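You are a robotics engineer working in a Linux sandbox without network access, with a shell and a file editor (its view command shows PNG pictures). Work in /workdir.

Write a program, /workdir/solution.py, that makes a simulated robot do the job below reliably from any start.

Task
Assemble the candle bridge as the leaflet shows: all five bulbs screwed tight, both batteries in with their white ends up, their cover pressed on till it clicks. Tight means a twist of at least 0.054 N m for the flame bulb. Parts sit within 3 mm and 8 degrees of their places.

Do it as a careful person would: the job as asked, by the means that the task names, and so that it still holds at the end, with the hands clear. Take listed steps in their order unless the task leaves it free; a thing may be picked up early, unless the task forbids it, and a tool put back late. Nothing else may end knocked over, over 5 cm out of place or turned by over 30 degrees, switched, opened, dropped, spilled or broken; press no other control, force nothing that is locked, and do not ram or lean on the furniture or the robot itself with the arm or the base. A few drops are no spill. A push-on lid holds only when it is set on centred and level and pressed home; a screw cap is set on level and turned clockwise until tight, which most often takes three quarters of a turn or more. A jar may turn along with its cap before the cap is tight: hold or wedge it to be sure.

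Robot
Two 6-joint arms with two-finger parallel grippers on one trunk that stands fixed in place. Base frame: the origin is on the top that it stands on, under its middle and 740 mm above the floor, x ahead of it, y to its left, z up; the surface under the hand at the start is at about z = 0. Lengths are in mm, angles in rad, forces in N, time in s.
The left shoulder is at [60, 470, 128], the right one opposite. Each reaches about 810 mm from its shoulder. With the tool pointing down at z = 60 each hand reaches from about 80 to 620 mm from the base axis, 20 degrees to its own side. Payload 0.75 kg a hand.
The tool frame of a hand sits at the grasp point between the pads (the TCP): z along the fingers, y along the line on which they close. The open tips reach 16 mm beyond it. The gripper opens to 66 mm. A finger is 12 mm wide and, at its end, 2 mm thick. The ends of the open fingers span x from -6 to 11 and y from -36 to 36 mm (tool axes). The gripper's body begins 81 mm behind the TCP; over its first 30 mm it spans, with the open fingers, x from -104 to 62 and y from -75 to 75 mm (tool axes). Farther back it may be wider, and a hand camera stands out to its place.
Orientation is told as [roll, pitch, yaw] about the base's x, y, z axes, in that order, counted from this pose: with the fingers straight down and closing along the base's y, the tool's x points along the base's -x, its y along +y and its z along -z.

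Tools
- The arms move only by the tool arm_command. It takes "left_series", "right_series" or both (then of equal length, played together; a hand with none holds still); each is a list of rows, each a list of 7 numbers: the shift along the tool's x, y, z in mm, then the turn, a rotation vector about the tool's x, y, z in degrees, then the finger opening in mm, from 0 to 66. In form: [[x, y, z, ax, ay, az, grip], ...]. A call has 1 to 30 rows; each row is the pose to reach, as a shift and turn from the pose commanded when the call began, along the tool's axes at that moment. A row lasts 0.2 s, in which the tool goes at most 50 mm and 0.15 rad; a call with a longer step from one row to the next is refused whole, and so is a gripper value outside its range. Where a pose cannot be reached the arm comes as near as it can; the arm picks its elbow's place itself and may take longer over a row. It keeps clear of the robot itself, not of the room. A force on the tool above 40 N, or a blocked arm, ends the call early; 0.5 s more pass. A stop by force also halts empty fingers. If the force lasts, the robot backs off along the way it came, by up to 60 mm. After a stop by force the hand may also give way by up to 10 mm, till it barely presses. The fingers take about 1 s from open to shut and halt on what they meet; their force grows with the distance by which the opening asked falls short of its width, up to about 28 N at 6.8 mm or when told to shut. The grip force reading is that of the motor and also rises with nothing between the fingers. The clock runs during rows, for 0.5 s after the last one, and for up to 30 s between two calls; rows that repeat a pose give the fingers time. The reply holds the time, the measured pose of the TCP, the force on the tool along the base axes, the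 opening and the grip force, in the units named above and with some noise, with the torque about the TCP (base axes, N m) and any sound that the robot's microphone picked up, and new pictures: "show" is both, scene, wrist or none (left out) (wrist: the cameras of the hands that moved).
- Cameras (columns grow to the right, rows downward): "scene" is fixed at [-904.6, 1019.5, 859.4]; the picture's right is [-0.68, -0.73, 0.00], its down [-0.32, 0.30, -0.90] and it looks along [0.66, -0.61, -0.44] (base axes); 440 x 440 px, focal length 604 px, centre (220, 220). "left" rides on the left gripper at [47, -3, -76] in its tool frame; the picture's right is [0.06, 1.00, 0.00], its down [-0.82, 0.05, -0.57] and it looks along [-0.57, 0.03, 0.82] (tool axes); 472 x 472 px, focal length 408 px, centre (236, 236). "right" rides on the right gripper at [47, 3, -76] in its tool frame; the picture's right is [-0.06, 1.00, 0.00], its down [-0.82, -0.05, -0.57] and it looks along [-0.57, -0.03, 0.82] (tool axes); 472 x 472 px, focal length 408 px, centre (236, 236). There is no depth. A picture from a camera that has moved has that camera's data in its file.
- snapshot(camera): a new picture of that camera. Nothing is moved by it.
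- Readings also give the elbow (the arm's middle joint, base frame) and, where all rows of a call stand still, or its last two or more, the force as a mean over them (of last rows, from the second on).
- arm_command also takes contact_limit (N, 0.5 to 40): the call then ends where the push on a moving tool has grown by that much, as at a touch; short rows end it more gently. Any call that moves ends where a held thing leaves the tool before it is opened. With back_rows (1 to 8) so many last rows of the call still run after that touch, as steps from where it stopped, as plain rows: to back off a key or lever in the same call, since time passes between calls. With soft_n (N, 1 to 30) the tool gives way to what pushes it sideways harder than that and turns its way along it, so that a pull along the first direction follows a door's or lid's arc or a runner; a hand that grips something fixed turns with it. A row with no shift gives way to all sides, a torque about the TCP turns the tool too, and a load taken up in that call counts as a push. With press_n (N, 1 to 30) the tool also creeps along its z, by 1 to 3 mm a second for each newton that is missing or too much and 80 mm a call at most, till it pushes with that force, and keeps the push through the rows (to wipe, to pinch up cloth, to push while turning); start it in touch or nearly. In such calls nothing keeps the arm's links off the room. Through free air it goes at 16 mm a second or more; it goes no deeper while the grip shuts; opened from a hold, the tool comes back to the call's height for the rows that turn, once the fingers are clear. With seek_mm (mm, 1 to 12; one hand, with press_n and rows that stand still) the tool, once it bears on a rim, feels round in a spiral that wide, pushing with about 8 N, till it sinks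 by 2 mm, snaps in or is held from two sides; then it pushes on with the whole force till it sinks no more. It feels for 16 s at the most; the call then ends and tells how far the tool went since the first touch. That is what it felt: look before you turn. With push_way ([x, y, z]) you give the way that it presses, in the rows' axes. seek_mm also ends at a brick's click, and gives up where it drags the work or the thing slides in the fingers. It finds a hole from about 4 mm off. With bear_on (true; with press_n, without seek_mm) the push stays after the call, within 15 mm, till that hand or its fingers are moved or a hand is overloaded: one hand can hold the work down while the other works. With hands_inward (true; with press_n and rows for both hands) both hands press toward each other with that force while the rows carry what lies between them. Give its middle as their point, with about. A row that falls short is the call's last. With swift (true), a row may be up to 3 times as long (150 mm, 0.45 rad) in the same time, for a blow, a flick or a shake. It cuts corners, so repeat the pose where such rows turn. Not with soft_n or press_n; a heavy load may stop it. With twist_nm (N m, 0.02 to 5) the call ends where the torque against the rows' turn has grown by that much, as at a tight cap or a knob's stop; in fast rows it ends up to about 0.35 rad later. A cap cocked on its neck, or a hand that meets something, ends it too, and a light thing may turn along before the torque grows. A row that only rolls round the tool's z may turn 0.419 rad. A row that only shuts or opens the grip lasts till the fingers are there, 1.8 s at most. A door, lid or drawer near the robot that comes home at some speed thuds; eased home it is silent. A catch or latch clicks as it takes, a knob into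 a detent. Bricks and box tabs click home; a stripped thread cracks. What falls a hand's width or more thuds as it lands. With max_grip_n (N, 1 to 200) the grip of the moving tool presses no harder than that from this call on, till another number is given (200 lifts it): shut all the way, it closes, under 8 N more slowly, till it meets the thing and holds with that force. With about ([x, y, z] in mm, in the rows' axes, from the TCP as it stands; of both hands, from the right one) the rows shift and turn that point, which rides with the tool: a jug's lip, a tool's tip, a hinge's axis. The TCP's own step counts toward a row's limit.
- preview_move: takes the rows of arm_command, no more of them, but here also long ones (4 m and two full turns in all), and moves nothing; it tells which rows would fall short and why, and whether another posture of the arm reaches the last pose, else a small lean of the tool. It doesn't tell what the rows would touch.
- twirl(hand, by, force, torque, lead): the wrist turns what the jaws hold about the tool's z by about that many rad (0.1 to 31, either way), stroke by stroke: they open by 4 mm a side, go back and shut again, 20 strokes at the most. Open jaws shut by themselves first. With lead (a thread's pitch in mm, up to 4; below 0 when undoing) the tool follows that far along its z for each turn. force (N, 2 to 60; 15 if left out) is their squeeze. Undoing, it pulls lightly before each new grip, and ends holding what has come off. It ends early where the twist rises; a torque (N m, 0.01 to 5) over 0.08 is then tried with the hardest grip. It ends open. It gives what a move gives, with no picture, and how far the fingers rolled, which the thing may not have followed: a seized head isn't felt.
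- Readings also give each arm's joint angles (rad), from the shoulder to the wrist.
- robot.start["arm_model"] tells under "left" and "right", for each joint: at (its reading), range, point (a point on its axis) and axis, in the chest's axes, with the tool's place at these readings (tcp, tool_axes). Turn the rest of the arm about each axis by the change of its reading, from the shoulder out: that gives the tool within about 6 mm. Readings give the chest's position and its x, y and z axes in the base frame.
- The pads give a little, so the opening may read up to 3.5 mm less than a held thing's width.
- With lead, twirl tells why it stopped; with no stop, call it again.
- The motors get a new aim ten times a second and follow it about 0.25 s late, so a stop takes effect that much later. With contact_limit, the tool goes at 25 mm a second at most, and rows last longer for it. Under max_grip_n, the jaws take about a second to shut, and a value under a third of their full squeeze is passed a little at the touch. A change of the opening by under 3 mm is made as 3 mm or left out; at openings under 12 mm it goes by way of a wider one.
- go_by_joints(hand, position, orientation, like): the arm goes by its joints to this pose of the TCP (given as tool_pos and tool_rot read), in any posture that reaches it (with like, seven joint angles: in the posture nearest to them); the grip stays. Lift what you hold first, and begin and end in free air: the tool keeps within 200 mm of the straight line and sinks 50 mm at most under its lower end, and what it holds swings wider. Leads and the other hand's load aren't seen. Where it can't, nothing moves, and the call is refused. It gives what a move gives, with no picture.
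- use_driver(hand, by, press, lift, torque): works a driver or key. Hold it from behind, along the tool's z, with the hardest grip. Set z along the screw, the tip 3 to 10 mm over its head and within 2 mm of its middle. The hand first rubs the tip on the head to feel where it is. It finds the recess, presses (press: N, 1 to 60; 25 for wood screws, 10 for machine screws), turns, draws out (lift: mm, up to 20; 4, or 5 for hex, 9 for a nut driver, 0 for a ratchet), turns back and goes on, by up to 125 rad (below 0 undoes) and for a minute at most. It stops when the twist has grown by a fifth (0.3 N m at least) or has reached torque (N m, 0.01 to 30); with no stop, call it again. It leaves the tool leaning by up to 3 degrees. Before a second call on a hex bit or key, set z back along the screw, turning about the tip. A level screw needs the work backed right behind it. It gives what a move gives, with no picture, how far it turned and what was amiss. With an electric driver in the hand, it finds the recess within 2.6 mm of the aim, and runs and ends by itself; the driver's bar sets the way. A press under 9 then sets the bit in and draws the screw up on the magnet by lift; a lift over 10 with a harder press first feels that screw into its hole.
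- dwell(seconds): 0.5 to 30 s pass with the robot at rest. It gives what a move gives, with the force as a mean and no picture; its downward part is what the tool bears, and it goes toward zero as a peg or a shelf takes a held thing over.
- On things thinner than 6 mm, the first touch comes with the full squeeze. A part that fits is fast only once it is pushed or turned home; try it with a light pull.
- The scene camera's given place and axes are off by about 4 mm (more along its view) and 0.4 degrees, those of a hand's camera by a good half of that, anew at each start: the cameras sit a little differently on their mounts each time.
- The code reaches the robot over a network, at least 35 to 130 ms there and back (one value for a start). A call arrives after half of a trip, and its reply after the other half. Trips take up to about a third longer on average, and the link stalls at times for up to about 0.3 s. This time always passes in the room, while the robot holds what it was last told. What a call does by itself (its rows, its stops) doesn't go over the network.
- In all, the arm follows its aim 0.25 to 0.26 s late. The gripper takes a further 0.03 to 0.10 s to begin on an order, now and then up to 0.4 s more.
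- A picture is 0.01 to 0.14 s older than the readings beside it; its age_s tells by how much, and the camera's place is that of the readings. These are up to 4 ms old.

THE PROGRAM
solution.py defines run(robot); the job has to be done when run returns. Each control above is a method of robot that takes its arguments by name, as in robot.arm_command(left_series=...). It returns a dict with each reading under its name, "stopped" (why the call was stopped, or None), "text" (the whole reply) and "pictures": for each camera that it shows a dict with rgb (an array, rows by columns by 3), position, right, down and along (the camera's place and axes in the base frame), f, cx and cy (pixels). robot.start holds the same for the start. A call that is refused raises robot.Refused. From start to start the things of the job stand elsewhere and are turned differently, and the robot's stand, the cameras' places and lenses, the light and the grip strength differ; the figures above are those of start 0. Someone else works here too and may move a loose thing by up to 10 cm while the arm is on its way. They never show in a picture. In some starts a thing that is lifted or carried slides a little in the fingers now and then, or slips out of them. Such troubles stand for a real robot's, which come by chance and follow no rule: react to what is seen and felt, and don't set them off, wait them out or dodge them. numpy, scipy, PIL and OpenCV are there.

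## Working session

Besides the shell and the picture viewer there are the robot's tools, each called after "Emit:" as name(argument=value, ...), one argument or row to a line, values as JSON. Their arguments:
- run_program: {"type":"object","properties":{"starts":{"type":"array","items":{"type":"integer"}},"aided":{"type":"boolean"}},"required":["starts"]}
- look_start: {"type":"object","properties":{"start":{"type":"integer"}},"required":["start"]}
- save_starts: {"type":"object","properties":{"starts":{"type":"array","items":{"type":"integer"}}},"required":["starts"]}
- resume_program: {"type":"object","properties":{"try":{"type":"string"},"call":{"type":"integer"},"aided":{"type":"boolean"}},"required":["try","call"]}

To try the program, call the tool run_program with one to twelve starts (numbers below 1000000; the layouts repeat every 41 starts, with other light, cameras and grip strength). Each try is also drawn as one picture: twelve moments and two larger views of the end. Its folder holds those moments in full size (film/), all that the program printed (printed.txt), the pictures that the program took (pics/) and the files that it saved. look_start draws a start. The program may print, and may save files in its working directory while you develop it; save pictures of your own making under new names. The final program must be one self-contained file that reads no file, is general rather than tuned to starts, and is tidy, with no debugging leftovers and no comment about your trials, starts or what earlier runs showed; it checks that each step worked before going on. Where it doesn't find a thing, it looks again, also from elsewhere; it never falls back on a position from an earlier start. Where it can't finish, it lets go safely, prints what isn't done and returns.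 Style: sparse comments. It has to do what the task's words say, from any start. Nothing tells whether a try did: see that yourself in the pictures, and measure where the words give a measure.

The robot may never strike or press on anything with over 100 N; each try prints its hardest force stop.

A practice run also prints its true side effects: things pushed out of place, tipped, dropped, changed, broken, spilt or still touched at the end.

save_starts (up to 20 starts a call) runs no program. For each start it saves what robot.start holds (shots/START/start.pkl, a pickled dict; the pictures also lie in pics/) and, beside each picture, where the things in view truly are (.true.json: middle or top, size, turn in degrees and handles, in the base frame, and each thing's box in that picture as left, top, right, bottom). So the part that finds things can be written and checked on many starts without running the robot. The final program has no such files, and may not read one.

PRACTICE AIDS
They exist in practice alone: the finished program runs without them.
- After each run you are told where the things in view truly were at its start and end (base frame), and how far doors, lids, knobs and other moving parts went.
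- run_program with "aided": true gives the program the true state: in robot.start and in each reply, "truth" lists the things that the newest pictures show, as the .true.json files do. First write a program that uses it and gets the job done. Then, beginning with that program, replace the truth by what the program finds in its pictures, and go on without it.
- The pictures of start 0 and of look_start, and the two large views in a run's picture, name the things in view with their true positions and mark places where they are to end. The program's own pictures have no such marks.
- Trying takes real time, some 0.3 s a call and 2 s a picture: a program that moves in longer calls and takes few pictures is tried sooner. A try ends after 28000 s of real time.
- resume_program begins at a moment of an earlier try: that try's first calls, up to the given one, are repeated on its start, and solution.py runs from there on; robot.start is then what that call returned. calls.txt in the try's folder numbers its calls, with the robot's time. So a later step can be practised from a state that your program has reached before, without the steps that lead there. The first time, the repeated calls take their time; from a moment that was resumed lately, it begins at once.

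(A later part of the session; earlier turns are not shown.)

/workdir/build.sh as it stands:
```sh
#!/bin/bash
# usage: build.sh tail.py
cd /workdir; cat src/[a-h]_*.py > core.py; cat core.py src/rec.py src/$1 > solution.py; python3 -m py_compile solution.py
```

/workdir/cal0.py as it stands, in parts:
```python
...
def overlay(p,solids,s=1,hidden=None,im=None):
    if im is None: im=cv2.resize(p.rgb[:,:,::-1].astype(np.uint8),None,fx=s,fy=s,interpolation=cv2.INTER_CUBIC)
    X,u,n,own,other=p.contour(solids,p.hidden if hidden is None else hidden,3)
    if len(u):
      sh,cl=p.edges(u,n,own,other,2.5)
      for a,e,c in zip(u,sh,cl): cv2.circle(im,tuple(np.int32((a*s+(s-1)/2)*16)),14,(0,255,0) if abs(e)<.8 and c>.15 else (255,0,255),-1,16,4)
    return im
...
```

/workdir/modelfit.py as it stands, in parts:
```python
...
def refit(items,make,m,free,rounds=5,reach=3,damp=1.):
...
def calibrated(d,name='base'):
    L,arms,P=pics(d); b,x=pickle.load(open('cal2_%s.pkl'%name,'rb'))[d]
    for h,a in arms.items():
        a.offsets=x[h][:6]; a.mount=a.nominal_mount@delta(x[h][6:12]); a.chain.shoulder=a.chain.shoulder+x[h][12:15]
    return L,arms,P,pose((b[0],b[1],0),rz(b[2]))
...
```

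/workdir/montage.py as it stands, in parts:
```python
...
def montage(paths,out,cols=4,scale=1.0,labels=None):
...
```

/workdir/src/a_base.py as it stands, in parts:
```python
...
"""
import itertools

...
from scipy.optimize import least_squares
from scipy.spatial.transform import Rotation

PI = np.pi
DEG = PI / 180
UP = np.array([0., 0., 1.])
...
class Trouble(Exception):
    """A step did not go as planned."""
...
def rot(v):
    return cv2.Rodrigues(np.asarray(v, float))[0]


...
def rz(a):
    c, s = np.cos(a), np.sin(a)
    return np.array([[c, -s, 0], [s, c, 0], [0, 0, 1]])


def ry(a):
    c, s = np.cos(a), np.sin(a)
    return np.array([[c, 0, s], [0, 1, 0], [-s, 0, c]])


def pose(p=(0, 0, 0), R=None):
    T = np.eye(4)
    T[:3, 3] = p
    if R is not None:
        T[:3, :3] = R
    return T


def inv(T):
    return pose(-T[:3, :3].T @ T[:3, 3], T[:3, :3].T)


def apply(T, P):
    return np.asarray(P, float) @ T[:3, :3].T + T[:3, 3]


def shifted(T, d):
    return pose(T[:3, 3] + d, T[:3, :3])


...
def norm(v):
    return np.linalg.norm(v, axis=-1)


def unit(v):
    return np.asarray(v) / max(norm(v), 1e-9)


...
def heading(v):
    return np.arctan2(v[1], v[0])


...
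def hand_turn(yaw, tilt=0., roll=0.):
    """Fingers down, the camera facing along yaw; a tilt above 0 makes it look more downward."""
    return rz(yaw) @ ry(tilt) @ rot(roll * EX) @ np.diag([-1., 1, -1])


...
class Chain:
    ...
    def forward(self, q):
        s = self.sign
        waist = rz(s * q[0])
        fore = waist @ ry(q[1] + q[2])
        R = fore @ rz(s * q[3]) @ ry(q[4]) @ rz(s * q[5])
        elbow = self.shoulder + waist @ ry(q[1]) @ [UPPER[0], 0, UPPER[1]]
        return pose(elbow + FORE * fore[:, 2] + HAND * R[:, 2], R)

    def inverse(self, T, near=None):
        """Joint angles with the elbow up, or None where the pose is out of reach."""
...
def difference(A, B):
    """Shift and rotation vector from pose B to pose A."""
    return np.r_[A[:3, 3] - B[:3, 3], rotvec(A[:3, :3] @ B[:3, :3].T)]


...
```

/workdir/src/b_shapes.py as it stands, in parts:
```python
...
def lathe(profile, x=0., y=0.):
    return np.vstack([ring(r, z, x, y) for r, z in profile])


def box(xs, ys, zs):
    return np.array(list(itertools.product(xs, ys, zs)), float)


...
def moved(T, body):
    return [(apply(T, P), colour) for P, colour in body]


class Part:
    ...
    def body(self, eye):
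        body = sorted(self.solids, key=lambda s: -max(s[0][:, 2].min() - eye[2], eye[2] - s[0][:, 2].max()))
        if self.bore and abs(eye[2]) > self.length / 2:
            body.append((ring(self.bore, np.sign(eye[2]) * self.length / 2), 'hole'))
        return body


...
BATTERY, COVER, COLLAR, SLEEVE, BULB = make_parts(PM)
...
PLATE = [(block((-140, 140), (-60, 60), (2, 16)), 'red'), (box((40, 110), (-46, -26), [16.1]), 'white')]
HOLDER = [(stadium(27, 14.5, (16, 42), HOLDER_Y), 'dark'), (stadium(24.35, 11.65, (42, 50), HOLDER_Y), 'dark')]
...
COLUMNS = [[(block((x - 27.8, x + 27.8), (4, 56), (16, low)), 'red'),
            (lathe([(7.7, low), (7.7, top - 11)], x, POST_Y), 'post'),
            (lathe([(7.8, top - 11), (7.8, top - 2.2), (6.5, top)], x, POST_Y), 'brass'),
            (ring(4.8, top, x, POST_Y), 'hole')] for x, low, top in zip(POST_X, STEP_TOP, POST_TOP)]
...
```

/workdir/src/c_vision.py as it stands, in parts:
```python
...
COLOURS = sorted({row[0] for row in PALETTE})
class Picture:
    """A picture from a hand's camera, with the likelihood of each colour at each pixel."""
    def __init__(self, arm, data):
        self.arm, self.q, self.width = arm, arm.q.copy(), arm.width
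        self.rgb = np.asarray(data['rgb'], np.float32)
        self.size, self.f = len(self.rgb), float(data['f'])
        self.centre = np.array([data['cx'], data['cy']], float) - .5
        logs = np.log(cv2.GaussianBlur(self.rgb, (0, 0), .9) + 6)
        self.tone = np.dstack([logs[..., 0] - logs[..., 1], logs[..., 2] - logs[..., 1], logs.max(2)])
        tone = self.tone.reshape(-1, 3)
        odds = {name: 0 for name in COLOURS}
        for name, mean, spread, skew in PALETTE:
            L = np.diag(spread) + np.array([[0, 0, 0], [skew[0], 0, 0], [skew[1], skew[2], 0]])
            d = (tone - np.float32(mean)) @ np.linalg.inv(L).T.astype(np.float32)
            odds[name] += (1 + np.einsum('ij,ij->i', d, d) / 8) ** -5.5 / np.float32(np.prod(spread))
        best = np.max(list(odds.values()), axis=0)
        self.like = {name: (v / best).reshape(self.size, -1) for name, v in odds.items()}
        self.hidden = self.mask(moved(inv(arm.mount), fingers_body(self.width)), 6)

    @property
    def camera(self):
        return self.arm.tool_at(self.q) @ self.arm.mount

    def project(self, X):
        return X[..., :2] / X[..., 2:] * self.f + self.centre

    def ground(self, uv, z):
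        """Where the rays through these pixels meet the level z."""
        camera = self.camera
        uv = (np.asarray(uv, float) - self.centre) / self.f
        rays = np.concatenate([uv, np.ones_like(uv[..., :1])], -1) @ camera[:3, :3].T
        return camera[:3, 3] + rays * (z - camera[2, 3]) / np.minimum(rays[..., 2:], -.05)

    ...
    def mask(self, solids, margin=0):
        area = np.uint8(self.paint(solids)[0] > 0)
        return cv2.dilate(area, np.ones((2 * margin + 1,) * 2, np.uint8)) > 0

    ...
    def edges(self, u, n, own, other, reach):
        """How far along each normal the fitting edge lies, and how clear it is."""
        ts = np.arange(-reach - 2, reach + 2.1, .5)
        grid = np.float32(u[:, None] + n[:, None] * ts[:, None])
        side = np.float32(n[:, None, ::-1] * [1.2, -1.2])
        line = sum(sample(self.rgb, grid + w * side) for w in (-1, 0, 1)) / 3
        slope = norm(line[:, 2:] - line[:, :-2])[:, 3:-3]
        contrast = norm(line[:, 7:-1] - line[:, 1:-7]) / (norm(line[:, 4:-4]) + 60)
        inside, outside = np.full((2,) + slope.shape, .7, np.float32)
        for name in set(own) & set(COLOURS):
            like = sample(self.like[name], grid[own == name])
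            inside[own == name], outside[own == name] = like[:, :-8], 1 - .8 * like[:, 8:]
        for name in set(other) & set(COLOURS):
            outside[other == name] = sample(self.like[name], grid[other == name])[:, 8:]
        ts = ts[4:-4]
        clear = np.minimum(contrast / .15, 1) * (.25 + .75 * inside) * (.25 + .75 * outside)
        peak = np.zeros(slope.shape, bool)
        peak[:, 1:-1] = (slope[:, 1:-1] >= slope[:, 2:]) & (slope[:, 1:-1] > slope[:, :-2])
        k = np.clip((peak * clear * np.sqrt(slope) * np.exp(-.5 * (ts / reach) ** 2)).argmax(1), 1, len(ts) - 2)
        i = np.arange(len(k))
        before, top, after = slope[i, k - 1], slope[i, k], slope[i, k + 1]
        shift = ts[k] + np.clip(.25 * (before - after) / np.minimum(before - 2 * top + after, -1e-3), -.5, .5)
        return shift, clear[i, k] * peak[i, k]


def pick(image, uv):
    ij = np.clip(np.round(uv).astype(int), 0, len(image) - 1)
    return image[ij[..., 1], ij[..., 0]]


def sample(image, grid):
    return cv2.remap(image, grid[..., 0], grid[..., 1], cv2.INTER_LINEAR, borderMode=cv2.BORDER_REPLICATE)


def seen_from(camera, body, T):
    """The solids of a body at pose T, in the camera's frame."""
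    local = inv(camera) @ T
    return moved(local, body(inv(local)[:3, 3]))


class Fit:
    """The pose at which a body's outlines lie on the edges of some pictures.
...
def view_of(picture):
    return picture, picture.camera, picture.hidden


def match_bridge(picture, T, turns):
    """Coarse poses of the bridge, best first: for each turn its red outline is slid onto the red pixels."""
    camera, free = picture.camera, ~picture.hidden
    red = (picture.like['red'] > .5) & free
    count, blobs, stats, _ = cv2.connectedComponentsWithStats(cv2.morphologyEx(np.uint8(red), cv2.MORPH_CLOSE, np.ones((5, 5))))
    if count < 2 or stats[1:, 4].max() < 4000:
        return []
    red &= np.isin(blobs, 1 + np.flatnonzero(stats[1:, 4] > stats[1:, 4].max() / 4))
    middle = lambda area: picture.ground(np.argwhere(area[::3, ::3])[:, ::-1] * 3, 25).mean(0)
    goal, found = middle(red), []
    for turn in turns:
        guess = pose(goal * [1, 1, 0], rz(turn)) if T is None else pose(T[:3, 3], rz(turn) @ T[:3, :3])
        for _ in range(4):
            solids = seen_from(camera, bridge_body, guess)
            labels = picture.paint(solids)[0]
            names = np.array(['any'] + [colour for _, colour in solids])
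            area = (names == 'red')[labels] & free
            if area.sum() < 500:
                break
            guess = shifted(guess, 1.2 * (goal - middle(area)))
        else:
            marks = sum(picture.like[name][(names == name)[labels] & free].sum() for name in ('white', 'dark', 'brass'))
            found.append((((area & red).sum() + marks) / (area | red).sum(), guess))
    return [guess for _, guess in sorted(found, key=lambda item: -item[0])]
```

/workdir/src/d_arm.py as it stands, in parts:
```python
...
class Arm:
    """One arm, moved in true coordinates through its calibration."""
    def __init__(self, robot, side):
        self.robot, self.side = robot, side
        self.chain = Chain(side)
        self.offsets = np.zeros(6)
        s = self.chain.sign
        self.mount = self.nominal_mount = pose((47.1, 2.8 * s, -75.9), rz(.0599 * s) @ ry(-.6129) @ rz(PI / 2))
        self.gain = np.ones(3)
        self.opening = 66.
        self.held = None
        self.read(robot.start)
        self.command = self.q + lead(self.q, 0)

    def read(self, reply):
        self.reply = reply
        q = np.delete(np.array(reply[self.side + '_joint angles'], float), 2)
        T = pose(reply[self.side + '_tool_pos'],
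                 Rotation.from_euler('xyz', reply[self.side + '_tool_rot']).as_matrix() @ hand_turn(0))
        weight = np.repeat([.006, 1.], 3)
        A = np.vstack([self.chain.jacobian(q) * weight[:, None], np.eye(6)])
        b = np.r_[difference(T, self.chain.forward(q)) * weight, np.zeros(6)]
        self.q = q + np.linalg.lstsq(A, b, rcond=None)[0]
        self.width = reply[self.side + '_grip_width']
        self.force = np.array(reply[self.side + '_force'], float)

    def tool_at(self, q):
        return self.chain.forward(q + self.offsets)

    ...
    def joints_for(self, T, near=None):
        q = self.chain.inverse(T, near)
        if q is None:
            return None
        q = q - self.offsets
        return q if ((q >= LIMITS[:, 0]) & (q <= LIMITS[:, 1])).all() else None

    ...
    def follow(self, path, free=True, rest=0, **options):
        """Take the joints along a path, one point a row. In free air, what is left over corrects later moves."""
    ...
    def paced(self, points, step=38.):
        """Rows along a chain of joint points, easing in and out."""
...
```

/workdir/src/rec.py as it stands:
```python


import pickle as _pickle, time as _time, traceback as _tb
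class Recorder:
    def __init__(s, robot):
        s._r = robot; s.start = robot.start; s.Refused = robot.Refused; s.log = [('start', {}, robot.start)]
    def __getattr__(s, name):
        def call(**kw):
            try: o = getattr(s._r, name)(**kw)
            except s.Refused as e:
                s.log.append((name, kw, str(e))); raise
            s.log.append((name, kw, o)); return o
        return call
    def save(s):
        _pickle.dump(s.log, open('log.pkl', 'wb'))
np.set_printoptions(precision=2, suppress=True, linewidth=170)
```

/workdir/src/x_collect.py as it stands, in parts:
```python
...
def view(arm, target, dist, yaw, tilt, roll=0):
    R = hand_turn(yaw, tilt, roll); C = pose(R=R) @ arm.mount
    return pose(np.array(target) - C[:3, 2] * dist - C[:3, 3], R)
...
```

View /workdir/v/a.png

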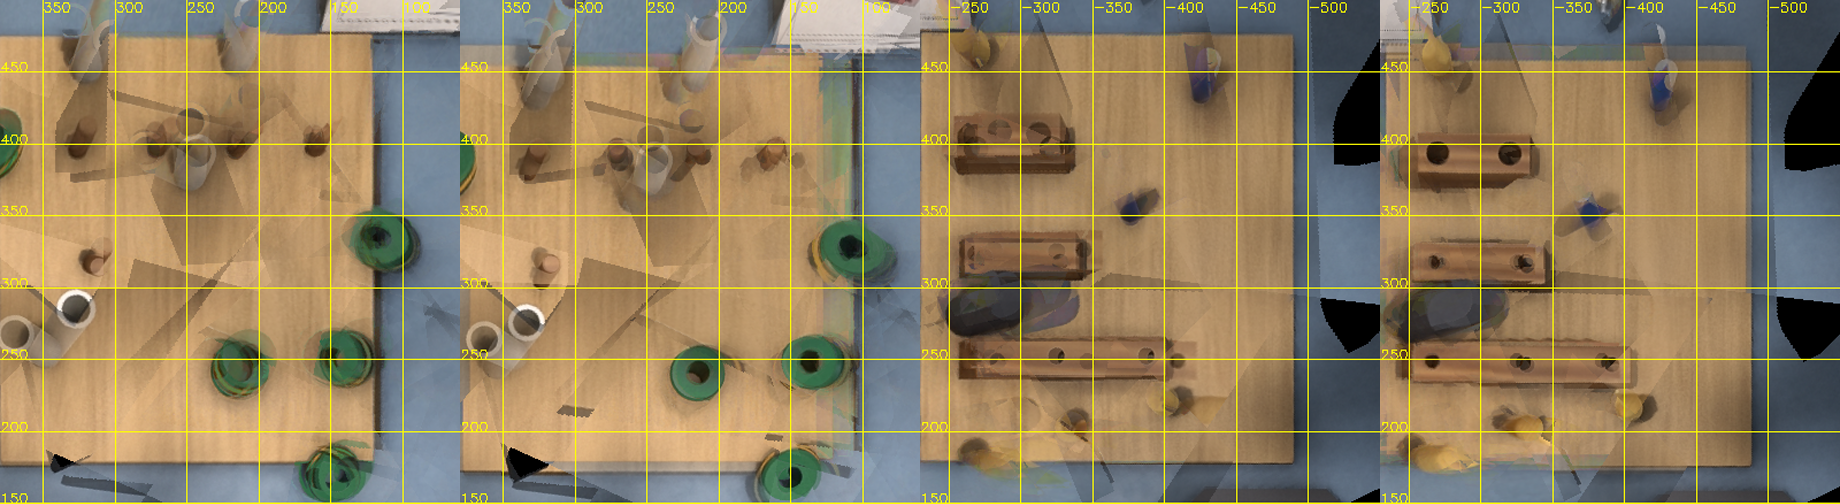

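```bash
cd /workdir && python3 - <<'E'
s=open('src/b_shapes.py').read()
s=s[:s.index("FM = ")]+'''def make_boards(m):
    slab = (box((-m['x'], m['x']), (-m['y'], m['y']), (0, m['z'])), 'wood')
    return ([slab] + [(lathe([(m['pr'], m['z']), (m['pr'], m['pz'])], x, y), 'rack') for x, y in
                      [(m['px'], m['py'] - m['pd'] * k) for k in range(4)] + [(m['qx'], m['qy'])]],
            [slab] + [(box((m[k + 'x0'], m[k + 'x1']), (m[k + 'y0'], m[k + 'y1']), (m['z'], m[k + 'z'])), 'rack') for k in 'abc'],
            [(np.vstack([box((0, m['ld']), (-m['lw'], m['lw']), [0]), box([m['lt']], (-m['lw'], m['lw']), [m['lh']])]), 'white')])
BM = dict(x=150, y=130, z=8, pr=6, pz=22, px=67, py=74, pd=54, qx=-10, qy=68, ax0=51, ax1=82, ay0=25, ay1=105, az=24, bx0=-24, bx1=4, by0=17, by1=107, bz=20,
          cx0=-93, cx1=-65, cy0=-43, cy1=107, cz=20, ld=193, lt=193, lw=210, lh=265)
PEG_BOARD, RACK_BOARD, LEAFLET = make_boards(BM)

TIP, PAD_X = 15.4, 3.
FINGER = np.vstack([box((-1.3, 8.7), (0, 1.65), [TIP]), box((-23.3, 20.7), (6.05, 29.5), [-46])])
KNUCKLE = box((-25, 24), (6.05, 42), (-46, -81))
PALM = [box((-104, 62), (-75, 75), (-81, -200)), box((30, 68), (-24, 24), (-64, -81))]


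def pair(points, width):
    return [(points + [0, width / 2, 0]) * [1, s, 1] for s in (-1, 1)]


def fingers_body(width):
    return [(P, 'finger') for P in pair(FINGER, width)]


def surface(body, spacing):
    """Points spread over the outside of a body."""
    points = []
    for P, _ in body:
        for corners in P[ConvexHull(P, qhull_options='QJ').simplices]:
            n = int(norm(corners - np.roll(corners, 1, 0)).max() / spacing) + 1
            a, b = np.nonzero(np.tri(n + 1))
            points.append(np.c_[n - a, a - b, b] @ corners / n)
    points = np.vstack(points)
    return points[np.unique(np.round(points / spacing), axis=0, return_index=True)[1]]


'''
open('src/b_shapes.py','w').write(s)
s=open('src/a_base.py').read()
s=s.replace("from scipy.spatial.transform","from scipy.spatial import ConvexHull\nfrom scipy.spatial.transform")
open('src/a_base.py','w').write(s)
s=open('src/c_vision.py').read()
s=s.replace("        self.hidden = self.mask(moved(inv(arm.mount), fingers_body(self.width)), 6)\n",
"""        hand = fingers_body(self.width) + [(P, 'finger') for P in pair(KNUCKLE, self.width)]
        self.hidden = self.mask(moved(inv(arm.mount), hand), 4 if arm.calibrated else 12)
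""")
s+='''def find_on_ground(pictures, colour, xs, ys, centres):
    """The pose of the rectangle xs by ys that best covers this colour on the table, among the allowed centres."""
    cell = 5.
    grid = np.dstack(np.meshgrid(np.arange(-100, 850, cell), np.arange(-700, 700, cell), [4.], indexing='ij'))
    total, count = np.zeros((2,) + grid.shape[:2], np.float32)
    for picture in pictures:
        uv, seen = picture.sees(grid)
        total += seen * (pick(picture.like[colour], uv) - .5)
        count += seen
    votes = total / (count + .3)
    x, y = np.meshgrid(*[np.arange(-260, 261, cell)] * 2, indexing='ij')
    best = (-np.inf, None)
    for yaw in np.arange(-30, 31, 3) * DEG:
        u, v = x * np.cos(yaw) + y * np.sin(yaw), y * np.cos(yaw) - x * np.sin(yaw)
        out = np.maximum(np.maximum(xs[0] - u, u - xs[1]), np.maximum(ys[0] - v, v - ys[1]))
        kernel = np.float32(out < 0) - np.float32((out >= 0) & (out < 25) & (u < xs[1]))
        score = np.where(centres(grid), cv2.filter2D(votes, -1, kernel, borderType=cv2.BORDER_CONSTANT), -np.inf)
        if score.max() > best[0]:
            best = (score.max(), pose(grid.reshape(-1, 3)[score.argmax()] * [1, 1, 0], rz(yaw)))
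    return best[1]


'''
s=s.replace('''    def ground(self''','''    def sees(self, P):
        """The pixels of these points, and which of them are in view."""
        X = apply(inv(self.camera), P)
        uv = self.project(np.concatenate([X[..., :2], np.maximum(X[..., 2:], 1)], -1))
        return uv, ((uv > 0) & (uv < self.size - 1)).all(-1) & ~pick(self.hidden, uv)

    def ground(self''')
open('src/c_vision.py','w').write(s)
s=open('src/d_arm.py').read()
s=s.replace("        self.gain = np.ones(3)\n","        self.calibrated = False\n")
open('src/d_arm.py','w').write(s)
E
./build.sh x_collect.py; cat > t.py <<'E'
from modelfit import *
items=[]
for d in RUNS[:8]:
    L,arms,P,B=calibrated(d)
    for p in P:
        p.like={k:p.like[k] for k in('wood','rack','white','red')}; p.like={k:p.like.get(k,p.like['red']) for k in COLOURS}; p.tone=None
    Ts=[find_on_ground(P,'wood',(-150,150),(-130,130),lambda g:g[...,1]*s>0) for s in(1,-1)]+[find_on_ground(P,'white',(0,90),(-210,210),lambda g:(g[...,0]>300)&(g[...,0]<620)&(abs(g[...,1])<200))]
    print(d,[np.r_[T[:2,3],heading(T[:,0])/DEG] for T in Ts])
    for k,T in enumerate(Ts):
        V=[p for p in P if p.sees(apply(T,[[60*(k==2),y,0] for y in(-100,0,100)]))[1].sum()>=1 and norm(p.camera[:3,3]-T[:3,3])<480][:7]
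        items.append(dict(views=[view_of(p) for p in V],T=T,prior=T,spread=np.array([10,10,.5,.002,.002,.1])/4,k=k,min=.1))
    del L,P
m=dict(BM); make=lambda m:(lambda eye,I:make_boards(m)[I['k']])
m=refit(items,make,m,[k for k in m if k not in('z',)],3,6)
m=refit(items,make,m,[k for k in m if k not in('z',)],2,3)
print(np.array([np.r_[I['T'][:3,3],heading(I['T'][:,0])/DEG,I['score']] for I in items]).reshape(-1,15))
montage([overlay(p,seen_from(c,lambda e:make_boards(m)[I['k']],I['T']),1,h) for I in items[:3] for p,c,h in I['views'][-2:]],'v/a.png',3)
E
time python3 t.py | cut -c1-700
```

```text
runs/010_start1 [array([280., 300.,  -3.]), array([ 275., -310.,   -3.]), array([440.,  -5.,   0.])]
runs/011_start13 [array([375., 300.,   0.]), array([ 375., -310.,   -3.]), array([530., -40.,   0.])]
runs/011_start14 [array([330., 350.,  -3.]), array([ 325., -260.,    0.]), array([480.,  45.,   0.])]
runs/011_start19 [array([375., 300.,   0.]), array([ 380., -310.,    3.]), array([540., -20.,   0.])]
runs/011_start2 [array([325., 255.,   3.]), array([ 325., -360.,    3.]), array([480., -55.,   0.])]
runs/011_start26 [array([380., 300.,   0.]), array([ 380., -310.,    3.]), array([530., -10.,   0.])]
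runs/011_start3 [array([380., 300.,  -3.]), array([ 365., -325.,   -3.]), array([530.,  -5.,   0.])]
runs/011_start31 [array([380., 350.,  -3.]), array([ 375., -260.,   -3.]), array([540.,  20.,  -3.])]
0.52 {'x': 149.29, 'y': 129.57, 'pr': 6.3, 'pz': 20.81, 'px': 69.12, 'py': 74.65, 'pd': 54.72, 'qx': -9.89, 'qy': 66.45, 'ax0': 50.99, 'ax1': 80.0, 'ay0': 25.73, 'ay1': 104.27, 'az': 22.74, 'bx0': -23.45, 'bx1': 3.31, 'by0': 17.18, 'by1': 105.15, 'bz': 19.16, 'cx0': -93.11, 'cx1': -65.33, 'cy0': -42.83, 'cy1': 105.8, 'cz': 17.2, 'ld': 192.56, 'lt': 190.49, 'lw': 210.31, 'lh': 266.86}
0.54 {'x': 149.07, 'y': 129.45, 'pr': 6.56, 'pz': 21.0, 'px': 69.81, 'py': 74.86, 'pd': 54.98, 'qx': -9.96, 'qy': 65.65, 'ax0': 50.98, 'ax1': 79.01, 'ay0': 26.14, 'ay1': 104.08, 'az': 23.06, 'bx0': -23.29, 'bx1': 2.85, 'by0': 17.26, 'by1': 103.39, 'bz': 19.28, 'cx0': -93.09, 'cx1': -65.79, 'cy0': -42.74, 'cy1': 104.57, 'cz': 16.76, 'ld': 192.25, 'lt': 186.29, 'lw': 210.49, 'lh': 269.93}
0.57 {'x': 149.0, 'y': 129.41, 'pr': 6.62, 'pz': 21.51, 'px': 69.97, 'py': 74.91, 'pd': 55.05, 'qx': -10.05, 'qy': 65.3, 'ax0': 50.98, 'ax1': 78.7, 'ay0': 26.25, 'ay1': 104.01, 'az': 23.2, 'bx0': -23.24, 'bx1': 2.66, 'by0': 17.28, 'by1': 103.0, 'bz': 19.44, 'cx0': -93.06, 'cx1': -66.44, 'cy0': -42.74, 'cy1': 103.57, 'cz': 17.65, 'ld': 192.09, 'lt': 180.99, 'lw': 210.58, 'lh': 273.66}
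sd [0.02 0.01 0.03 0.15 0.05 0.06 0.03 0.09 0.08 0.04 0.09 0.08 0.06 0.13 0.04 0.06 0.07 0.05 0.11 0.05 0.09 0.12 0.11 0.22 0.86 0.82 0.05 0.92]
0.61 {'x': 149.06, 'y': 129.46, 'pr': 6.62, 'pz': 21.87, 'px': 70.02, 'py': 74.92, 'pd': 55.06, 'qx': -10.08, 'qy': 65.22, 'ax0': 50.99, 'ax1': 78.61, 'ay0': 26.29, 'ay1': 104.0, 'az': 23.43, 'bx0': -23.21, 'bx1': 2.55, 'by0': 17.34, 'by1': 102.89, 'bz': 19.72, 'cx0': -93.03, 'cx1': -66.78, 'cy0': -42.63, 'cy1': 103.39, 'cz': 18.46, 'ld': 192.04, 'lt': 179.1, 'lw': 210.58, 'lh': 274.92}
0.62 {'x': 149.1, 'y': 129.48, 'pr': 6.62, 'pz': 22.06, 'px': 70.06, 'py': 74.93, 'pd': 55.07, 'qx': -10.09, 'qy': 65.17, 'ax0': 51.01, 'ax1': 78.58, 'ay0': 26.31, 'ay1': 103.99, 'az': 23.53, 'bx0': -23.2, 'bx1': 2.5, 'by0': 17.35, 'by1': 102.83, 'bz': 19.85, 'cx0': -93.01, 'cx1': -67.18, 'cy0': -42.57, 'cy1': 103.27, 'cz': 19.29, 'ld': 192.11, 'lt': 177.03, 'lw': 210.55, 'lh': 276.29}
sd [0.02 0.01 0.03 0.16 0.06 0.06 0.03 0.1  0.09 0.05 0.1  0.08 0.07 0.14 0.04 0.06 0.07 0.05 0.12 0.05 0.1  0.12 0.09 0.25 0.86 0.85 0.06 0.94]
[[ 282.54  300.46    0.58   -0.41    0.59  279.65 -309.8     0.44   -0.16    0.71  446.61   -2.73    0.41   -0.11    0.52]
 [ 378.32  300.5    -0.18    0.09    0.45  380.47 -309.53    0.94    0.01    0.63  536.81  -50.86    0.38    0.3     0.35]
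 [ 332.38  350.19    0.21   -0.34    0.81  329.44 -260.26    0.23   -0.12    0.74  487.63   42.4     0.39   -0.09    0.61]
 [ 378.82  299.56    0.2     0.4     0.7   381.47 -310.11   -0.44    0.4     0.72  546.57   -9.94    0.31    0.07    0.62]
 [ 327.6   250.99    0.25    0.25    0.61  328.7  -360.05   -0.58   -0.07    0.73  484.31  -52.77    0.24    0.18    0.47]
 [ 384.11  298.98    0.39   -0.09    0.5   380.18 -310.43   -0.21    0.02    0.79  540.47   -4.34   -0.13   -0.13    0.51]
 [ 382.3   299.2     0.44   -0.2     0.6   368.79 -322.82    0.22   -2.65    0.45  538.86   -3.22    0.14   -0.06    0.71]
 [ 380.18  351.38   -0.13   -0.15    0.68  378.95 -260.29    0.35   -0.27    0.77  549.72   17.21    0.23   -0.29    0.5 ]]
real	1m13.746s
user	1m45.302s
sys	0m1.858s
```

View /workdir/v/a.png

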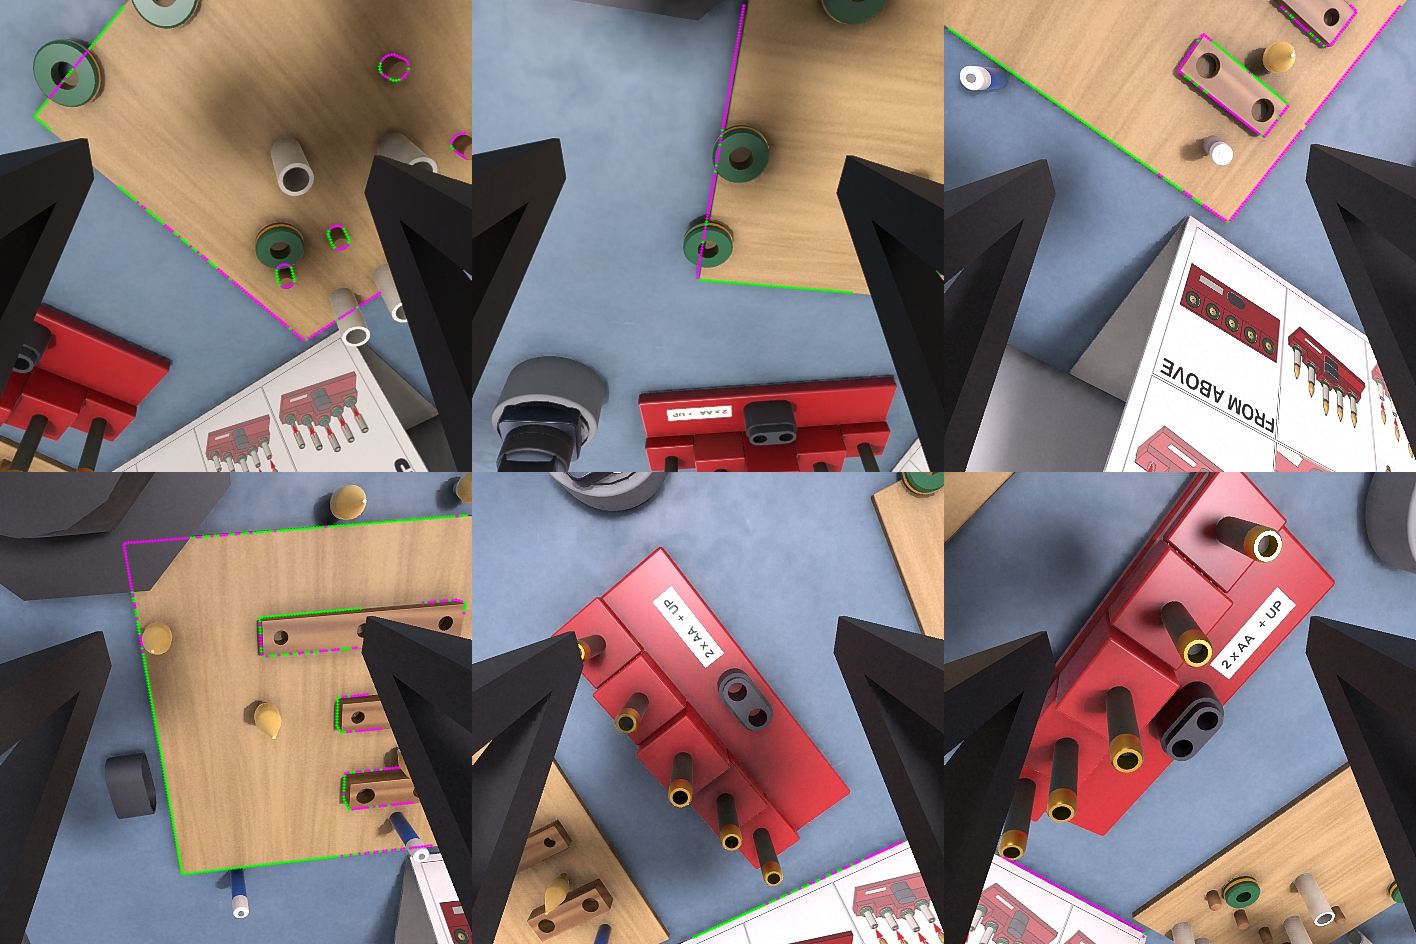

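```bash
cd /workdir && python3 - <<'E'
s=open('src/b_shapes.py').read()
a=s.index("def make_boards"); b=s.index("TIP, PAD_X")
s=s[:a]+'''BOARD_X, BOARD_Y, BOARD_TOP = 149.5, 129.7, 8.
SLAB = (box((-BOARD_X, BOARD_X), (-BOARD_Y, BOARD_Y), (0, BOARD_TOP)), 'wood')
PEGS = [(lathe([(6.6, 8), (6.6, 22)], x, y), 'rack') for x, y in ((70, 75), (70, 20), (70, -35), (70, -90), (-10, 65))]
RACKS = [(box(*sides), 'rack') for sides in (((51, 79), (26, 104), (8, 24)), ((-23, 3), (17, 103), (8, 20)),
                                             ((-93, -67), (-43, 103), (8, 20)))]
LEAFLET = [(np.vstack([box((0, 193), (-210.5, 210.5), [0]), box((168, 193), (-210.5, 210.5), [265])]), 'white')]
TRUNK = [(lathe([(52, 0), (52, 60), (40, 330)]), 'dark')] + [(lathe([(62, 0), (62, 190)], 60, y), 'dark') for y in (-470, 470)]

'''+s[b:]
s=s.replace("(-81, -200)","(-81, -235)")
open('src/b_shapes.py','w').write(s)

s=open('src/c_vision.py').read()
s=s.replace("self.like = {name: (v / best).reshape(self.size, -1) for name, v in odds.items()}","self.odds = {name: np.uint8(255 * v / best + .5).reshape(self.size, -1) for name, v in odds.items()}")
s=s.replace("like = sample(self.like[name], grid[own == name])","like = sample(self.odds[name], grid[own == name]) / 255")
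s=s.replace("sample(self.like[name], grid[other == name])[:, 8:]","sample(self.odds[name], grid[other == name])[:, 8:] / 255")
s=s.replace("picture.like['red'] > .5","picture.like('red') > .5").replace("picture.like[name][","picture.like(name)[").replace("picture.like[colour]","picture.like(colour)")
s=s.replace("    def project(self","    def like(self, name):\n        return self.odds[name] / np.float32(255)\n\n    def project(self")
s=s.replace("    best = (-np.inf, None)\n    for yaw in np.arange(-30, 31, 3) * DEG:","    best = (-np.inf, None)\n    for yaw in np.arange(-30, 31, 1.5) * DEG:")
open('src/c_vision.py','w').write(s)

s=open('src/d_arm.py').read()
a=s.index("        self.offsets = np.zeros(6)"); b=s.index("        self.opening = 66.")
s=s[:a]+'''        self.calibrated = False
        self.tune(np.zeros(15))
'''+s[b:]
s=s.replace('''    def read(self, reply):''','''    def tune(self, errors):
        """Set the joints' offsets, the camera's misfit on its mount and the shoulder's shift."""
        s = self.chain.sign
        self.errors, self.offsets, self.base = errors, errors[:6], errors[12:]
        self.mount = pose((47.1, 2.8 * s, -75.9), rz(.0599 * s) @ ry(-.6129) @ rz(PI / 2)) @ pose(errors[6:9], rot(errors[9:12]))

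    def read(self, reply):''')
s=s.replace("return self.chain.forward(q + self.offsets)","return shifted(self.chain.forward(q + self.offsets), self.base)")
s=s.replace("q = self.chain.inverse(T, near)\n        if q is None:","q = self.chain.inverse(shifted(T, -self.base), near)\n        if q is None:")
s=s.rstrip()+'''

    def picture(self):
        data = self.reply.get('pictures', {}).get(self.side)
        if data is None:
            self.read(self.robot.snapshot(camera=self.side))
            data = self.reply['pictures'][self.side]
        return Picture(self, data)


ERRORS = np.r_[np.array([.7, .4, .5, 2.2, 1.4, 3.]) * DEG, 1.4, 1.4, 2.4, np.full(3, .2 * DEG), 3.3, 3., 1.3]


def fit_fingers(pictures):
    """Where the tool lies in the camera's frame, from the outlines of the open fingers."""
    arm = pictures[0].arm
    views = [(picture, arm.mount, np.zeros_like(picture.hidden)) for picture in pictures]
    fit = Fit(lambda eye: fingers_body(pictures[0].width), pose(), views, [2, 2, 2, .002, .002, .002],
              (25, 20, 16, 12, 9, 6, 4, 2.5, 2.5))
    fit.tool = inv(arm.mount) @ fit.pose
    return fit


def calibrate(sightings, fingers):
    """Tune the arms so that their sightings of the bridge agree. Gives the bridge's pose and the worst misfit."""
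    arms = list(fingers)
    middle = pose((0, 0, 50))
    scale = np.array([.3, .3, .4, .0015, .0015, .0015])
    weights = {arm: np.linalg.cholesky(fit.information * (fit.score > .6) / 20 + 1e-9 * np.eye(6)).T
               for arm, fit in fingers.items()}

    def misfit(z):
        for arm, errors in zip(arms, z[3:].reshape(-1, 15)):
            arm.tune(errors * ERRORS)
        bridge = pose((z[0], z[1], 0), rz(z[2])) @ middle
        return np.concatenate([difference(picture.camera @ seen @ middle, bridge) / scale for picture, seen in sightings]
                              + [weights[arm] @ difference(arm.mount @ fingers[arm].tool, pose()) for arm in arms] + [z[3:]])

    first = sightings[0][0].camera @ sightings[0][1]
    z = np.concatenate([first[:2, 3], [heading(first[:, 0])]] + [arm.errors / ERRORS for arm in arms])
    z = least_squares(misfit, z, loss='soft_l1', f_scale=3).x
    return pose((z[0], z[1], 0), rz(z[2])), abs(misfit(z)[:6 * len(sightings)]).max()


'''
open('src/d_arm.py','w').write(s)
E
cat > src/e_world.py <<'E'
# ------------------------------------------------------------------- world

@functools.cache
def part_points(part):
    return surface(part.solids, 2.5)


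@functools.cache
def bridge_points():
    return np.vstack([surface(PLATE[:1] + [column[0] for column in COLUMNS], 5.),
                      surface(HOLDER + [s for column in COLUMNS for s in column[1:3]], 3.)])


class Thing:
    """A part and where it was last seen."""

    def __init__(self, part, T):
        self.part, self.pose = part, T
        self.failures = 0

    @property
    def at(self):
        return self.pose[:3, 3]


class World:
    """What is known of the table."""

    def __init__(self):
        self.bridge = self.leaflet = None
        self.boards, self.things, self.seated = [], [], {}
        unknown = [(box((400, 420), (-300, 300), (0, 60)), 'white'), (box((520, 540), (-300, 300), (60, 265)), 'white')]
        self.fixed = np.vstack([surface(TRUNK, 12.), surface([(np.vstack([P for P, _ in unknown]), 'white')], 15.)])

    def furnish(self, boards, leaflet):
        self.boards, self.leaflet = boards, leaflet
        self.fixed = np.vstack([surface(TRUNK, 12.), apply(leaflet, surface(LEAFLET, 9.))]
                               + [apply(T, surface(body, 3.)) for T, body in boards])

    def floor(self, P, margin=0.):
        level = np.zeros(np.shape(P)[:-1])
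        for T, _ in self.boards:
            level[(abs(apply(inv(T), P)[..., :2]) < [BOARD_X + margin, BOARD_Y + margin]).all(-1)] = BOARD_TOP
        return level

    def obstacles(self, without=None, bridge=True):
        clouds = [self.fixed] + [apply(thing.pose, part_points(thing.part)) for thing in self.things if thing is not without]
        if bridge and self.bridge is not None:
            clouds.append(apply(self.bridge, bridge_points()))
            clouds += [apply(self.bridge @ T, part_points(slot.part)) for slot, T in self.seated.items() if slot is not without]
        return np.vstack(clouds)


class Gauge:
    """Measures how near the hand, with what it holds, comes to the obstacles and to the floor."""

    def __init__(self, world, cloud, opening, load=()):
        solids = pair(FINGER, opening) + pair(KNUCKLE, opening) + PALM + list(load)
        self.world, self.cloud = world, cloud
        self.corners = np.vstack(solids)
        faces = [np.vstack([ConvexHull(P).equations, np.c_[np.eye(3), -P.max(0)], np.c_[-np.eye(3), P.min(0)]]) for P in solids]
        self.solids = [(P.mean(0), norm(P - P.mean(0)).max() + 40, np.unique(E.round(4), axis=0)) for P, E in zip(solids, faces)]

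    def gap(self, T):
        local = (self.cloud - T[:3, 3]) @ T[:3, :3]
        local = local[np.einsum('ij,ij->i', local, local) < 310 ** 2]
        gap = 40.
        for centre, radius, faces in self.solids:
            near = local[norm(local - centre) < radius]
            if len(near):
                gap = min(gap, (near @ faces[:, :3].T + faces[:, 3]).max(1).min())
        return gap

    def height(self, T):
        P = apply(T, self.corners)
        return (P[:, 2] - self.world.floor(P, 2.5)).min()

    def room(self, T):
        return min(self.gap(T), self.height(T))


def plan_route(arm, goal, gauge):
    """Joint points from where the arm is to the goal, over or round the obstacles."""
    ends = [arm.tool, arm.tool_at(goal)]
    rooms = [gauge.room(T) for T in ends]

    def lifted(q, level, pull):
        T = arm.tool_at(q)
        inward = unit((arm.chain.shoulder - T[:3, 3]) * [1, 1, 0])
        return arm.joints_for(shifted(T, UP * max(level - T[2, 3], 0) + pull * inward), q)

    def worst(points):
        least = np.inf
        for a, b in zip(points, points[1:]):
            for s in np.linspace(0, 1, int(abs(b - a).max() / .04) + 2)[1:]:
                T = arm.tool_at(a + (b - a) * s)
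                need = min([22.] + [room - 1 + .25 * norm(T[:3, 3] - end[:3, 3]) for room, end in zip(rooms, ends)])
                least = min(least, gauge.room(T) - need)
                if least < best[0]:
                    return least
        return least

    best = (-np.inf, None)
    low = min(T[2, 3] for T in ends)
    for rise, pull in sorted(itertools.product((0, 40, 80, 120, 170, 220), (0, 50, 120, -70)), key=lambda w: w[0] + 1.5 * abs(w[1])):
        tops = [lifted(q, low + rise, pull) for q in (arm.q, goal)]
        if all(q is not None for q in tops):
            steps = [lifted(q, min(low + rise, T[2, 3] + 30), 0) for q, T in zip((arm.q, goal), ends)]
            points = [q for q in (arm.q, steps[0], tops[0], tops[1], steps[1], goal) if q is not None]
            slack = worst(points)
            if slack > best[0]:
                best = (slack, points)
            if slack >= 0:
                break
    if best[0] < -12:
        raise Trouble('no free way for the arm')
    return [a + (b - a) * s for a, b in zip(best[1], best[1][1:]) for s in np.arange(1, 7) / 6]


def plan_view(arm, gauge, target, distance, yaw=0., tilt=0., roll=0., margin=20.):
    """Joints for the free view of the target that is nearest to the one wished for; yaw counts from the arm's own way."""
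    radial = heading(np.asarray(target) - arm.chain.shoulder)
    changes = itertools.product((0, .3, -.3, .6, -.6, 1, -1, 1.5, -1.5, 2.2, -2.2), (0, -.15, .15, -.3, .3, -.5, .5, -.8), (0, 25, -25, 55, -55, 95, -95, 150))
    for turn, lean, back in sorted(changes, key=lambda c: abs(c[0]) + 2.5 * abs(c[1]) + abs(c[2]) / 70):
        R = hand_turn(radial + yaw + turn, tilt + lean, roll)
        T = pose(target - R @ (arm.mount[:3, 2] * (distance + back) + arm.mount[:3, 3]), R)
        q = arm.joints_for(T)
        if q is not None and distance + back > 125 and -.6 < tilt + lean < .9 and gauge.room(T) > margin:
            return q
    raise Trouble('no free view')


E
cat > src/f_survey.py <<'E'
# ------------------------------------------------------------------ survey

class Surveyor:
    """Moves the hands about in free air and finds out where things are."""

    def __init__(self, robot):
        self.robot, self.world = robot, World()
        self.arms = [Arm(robot, side) for side in ('left', 'right')]

    def gauge(self, arm, opening=None, without=None):
        load = []
        if arm.held is not None:
            part = arm.held.part
            load = [apply(arm.held.pose, ring_hull(part))]
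        return Gauge(self.world, self.world.obstacles(without), arm.width if opening is None else opening, load)

    def travel(self, arm, q, **options):
        if not arm.follow(arm.paced(plan_route(arm, q, self.gauge(arm))), **options):
            raise Trouble('stopped on the way: %s' % arm.reply['stopped'])

    def park(self, arm):
        q = arm.joints_for(pose((270, -arm.chain.sign * 370, 230), hand_turn(0)))
        if abs(q - arm.q).max() > .1:
            self.travel(arm, q)

    def take_turn(self, arm):
        for other in self.arms:
            if other is not arm:
                self.park(other)

    def look(self, arm, target, distance, *way, **options):
        self.take_turn(arm)
        self.travel(arm, plan_view(arm, self.gauge(arm), np.array(target, float), distance, *way, **options), rest=1, show='wrist')
        return arm.picture()

    def sight_bridge(self, picture):
        """The bridge's pose in the camera's frame, or None."""
        guesses = match_bridge(picture, None, np.arange(24) * 15 * DEG)[:5]
        if self.world.bridge is not None:
            guesses = match_bridge(picture, self.world.bridge, (0, -.1, .1))[:1] + guesses
        for guess in guesses:
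            fit = Fit(bridge_body, guess, [view_of(picture)], [40, 40, 20, .1, .1, .3], (20, 16, 12, 9, 6, 4, 2.5, 2.5), step=4)
            if fit.score > .68 and fit.count > 150:
                return inv(picture.camera) @ fit.pose
        return None

    def search_bridge(self, arm):
        for x, y in ((280, -15), (340, 70), (340, -100), (200, 70), (200, -100), (420, 0)):
            picture = self.look(arm, (x, y, 30), 380, 0, .1, margin=40)
            seen = self.sight_bridge(picture)
            if seen is not None:
                return picture, seen
        raise Trouble('the bridge was not found')

    def calibrate(self):
        """Look at the bridge from many sides with each hand. Gives the pictures."""
        for _ in range(3):
            sightings, fingers = [], {}
            for arm in self.arms:
                sightings.append(self.search_bridge(arm))
                fingers[arm] = fit_fingers([sightings[-1][0]])
                self.world.bridge = calibrate(sightings, fingers)[0]
                for way in ((300, -1.6, .3, .15), (260, -.9, -.35, -.1), (320, -.3, .55, .1), (250, .3, .1, -.2),
                            (300, .9, -.35, .15), (280, 1.6, .4, -.1)):
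                    picture = self.look(arm, apply(self.world.bridge, (0, 0, 50)), *way, margin=30)
                    seen = self.sight_bridge(picture)
                    if seen is not None:
                        sightings.append((picture, seen))
                        self.world.bridge = calibrate(sightings, fingers)[0]
                fingers[arm] = fit_fingers([picture for picture, _ in sightings if picture.arm is arm])
                arm.calibrated = True
            self.world.bridge, worst = calibrate(sightings, fingers)
            log('calibration', len(sightings), worst, [f.score for f in fingers.values()], self.world.bridge[:2, 3])
            if worst < 8 and len(sightings) >= 11:
                return [picture for picture, _ in sightings]
        raise Trouble('the views of the bridge do not agree')

    def sweep(self, arm, yaw=0.):
        """Pictures of all of this arm's side of the table."""
        places = ((130, 170), (300, 170), (480, 200), (520, 400), (350, 340), (330, 480), (190, 370))
        return [self.look(arm, (x, -arm.chain.sign * y, 10), 310, yaw, .15, margin=35) for x, y in places]

    def find_furniture(self, pictures):
        def refine(solids, T):
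            return Fit(lambda eye: solids, T, [view_of(p) for p in pictures if norm(p.camera[:3, 3] - T[:3, 3]) < 500],
                       [5, 5, .01, 1e-4, 1e-4, .03], (16, 12, 9, 6, 4, 3), step=6).pose

        boards = []
        for sign, extras in ((1, PEGS), (-1, RACKS)):
            T = find_on_ground(pictures, 'wood', (-BOARD_X, BOARD_X), (-BOARD_Y, BOARD_Y), lambda P: P[..., 1] * sign > 0)
            boards.append((refine([SLAB] + extras, T), extras))
        T = find_on_ground(pictures, 'white', (0, 90), (-210, 210), lambda P: (abs(P[..., 0] - 490) < 130) & (abs(P[..., 1]) < 200))
        self.world.furnish(boards, refine(LEAFLET, T))


E
sed -i 's/^import itertools/import functools\nimport itertools/' src/a_base.py
cat >> src/rec.py <<'E'
def log(*a):
    with open('dbg.txt', 'a') as f:
        print(*[round(float(x), 2) if isinstance(x, (float, np.floating)) else x for x in a], file=f)
def session(robot, fn):
    robot = Recorder(robot); t = _time.time()
    try: fn(robot)
    except Exception: print(_tb.format_exc()[-900:])
    finally: robot.save(); log('real', _time.time() - t, 'cpu', _time.process_time())
E
cat > src/x_close.py <<'E'
def run(robot): session(robot, collect)
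def collect(robot):
    s = Surveyor(robot); truth = robot.start['truth']
    pictures = s.calibrate()
    for arm in s.arms[::-1]: pictures += s.sweep(arm)
    s.find_furniture(pictures)
    log([T[:2, 3] for T, _ in s.world.boards], s.world.leaflet[:2, 3])
    _pickle.dump(([a.errors for a in s.arms], s.world.bridge, s.world.boards, s.world.leaflet), open('cal.pkl', 'wb'))
    kinds = {'battery': BATTERY, 'battery cover': COVER, 'candle collar': COLLAR, 'candle sleeve': SLEEVE, 'flame bulb': BULB}
    s.world.things = [Thing(kinds[t['name']], pose(t['centre'])) for t in truth if t['name'] in kinds]
    rng = np.random.default_rng(int(s.world.bridge[0, 3])); done = {}
    for th in s.world.things:
        done[th.part] = done.get(th.part, 0) + 1
        if done[th.part] > 2: continue
        arm = s.arms[int(th.at[1] < 0)]
        for tilt in (-.35, .15):
            try: s.look(arm, th.at, 165, rng.uniform(-1.3, 1.3), tilt, margin=12)
            except Trouble as e: log(th.at, e)
E
./build.sh x_close.py
```

```text
(no output)
```

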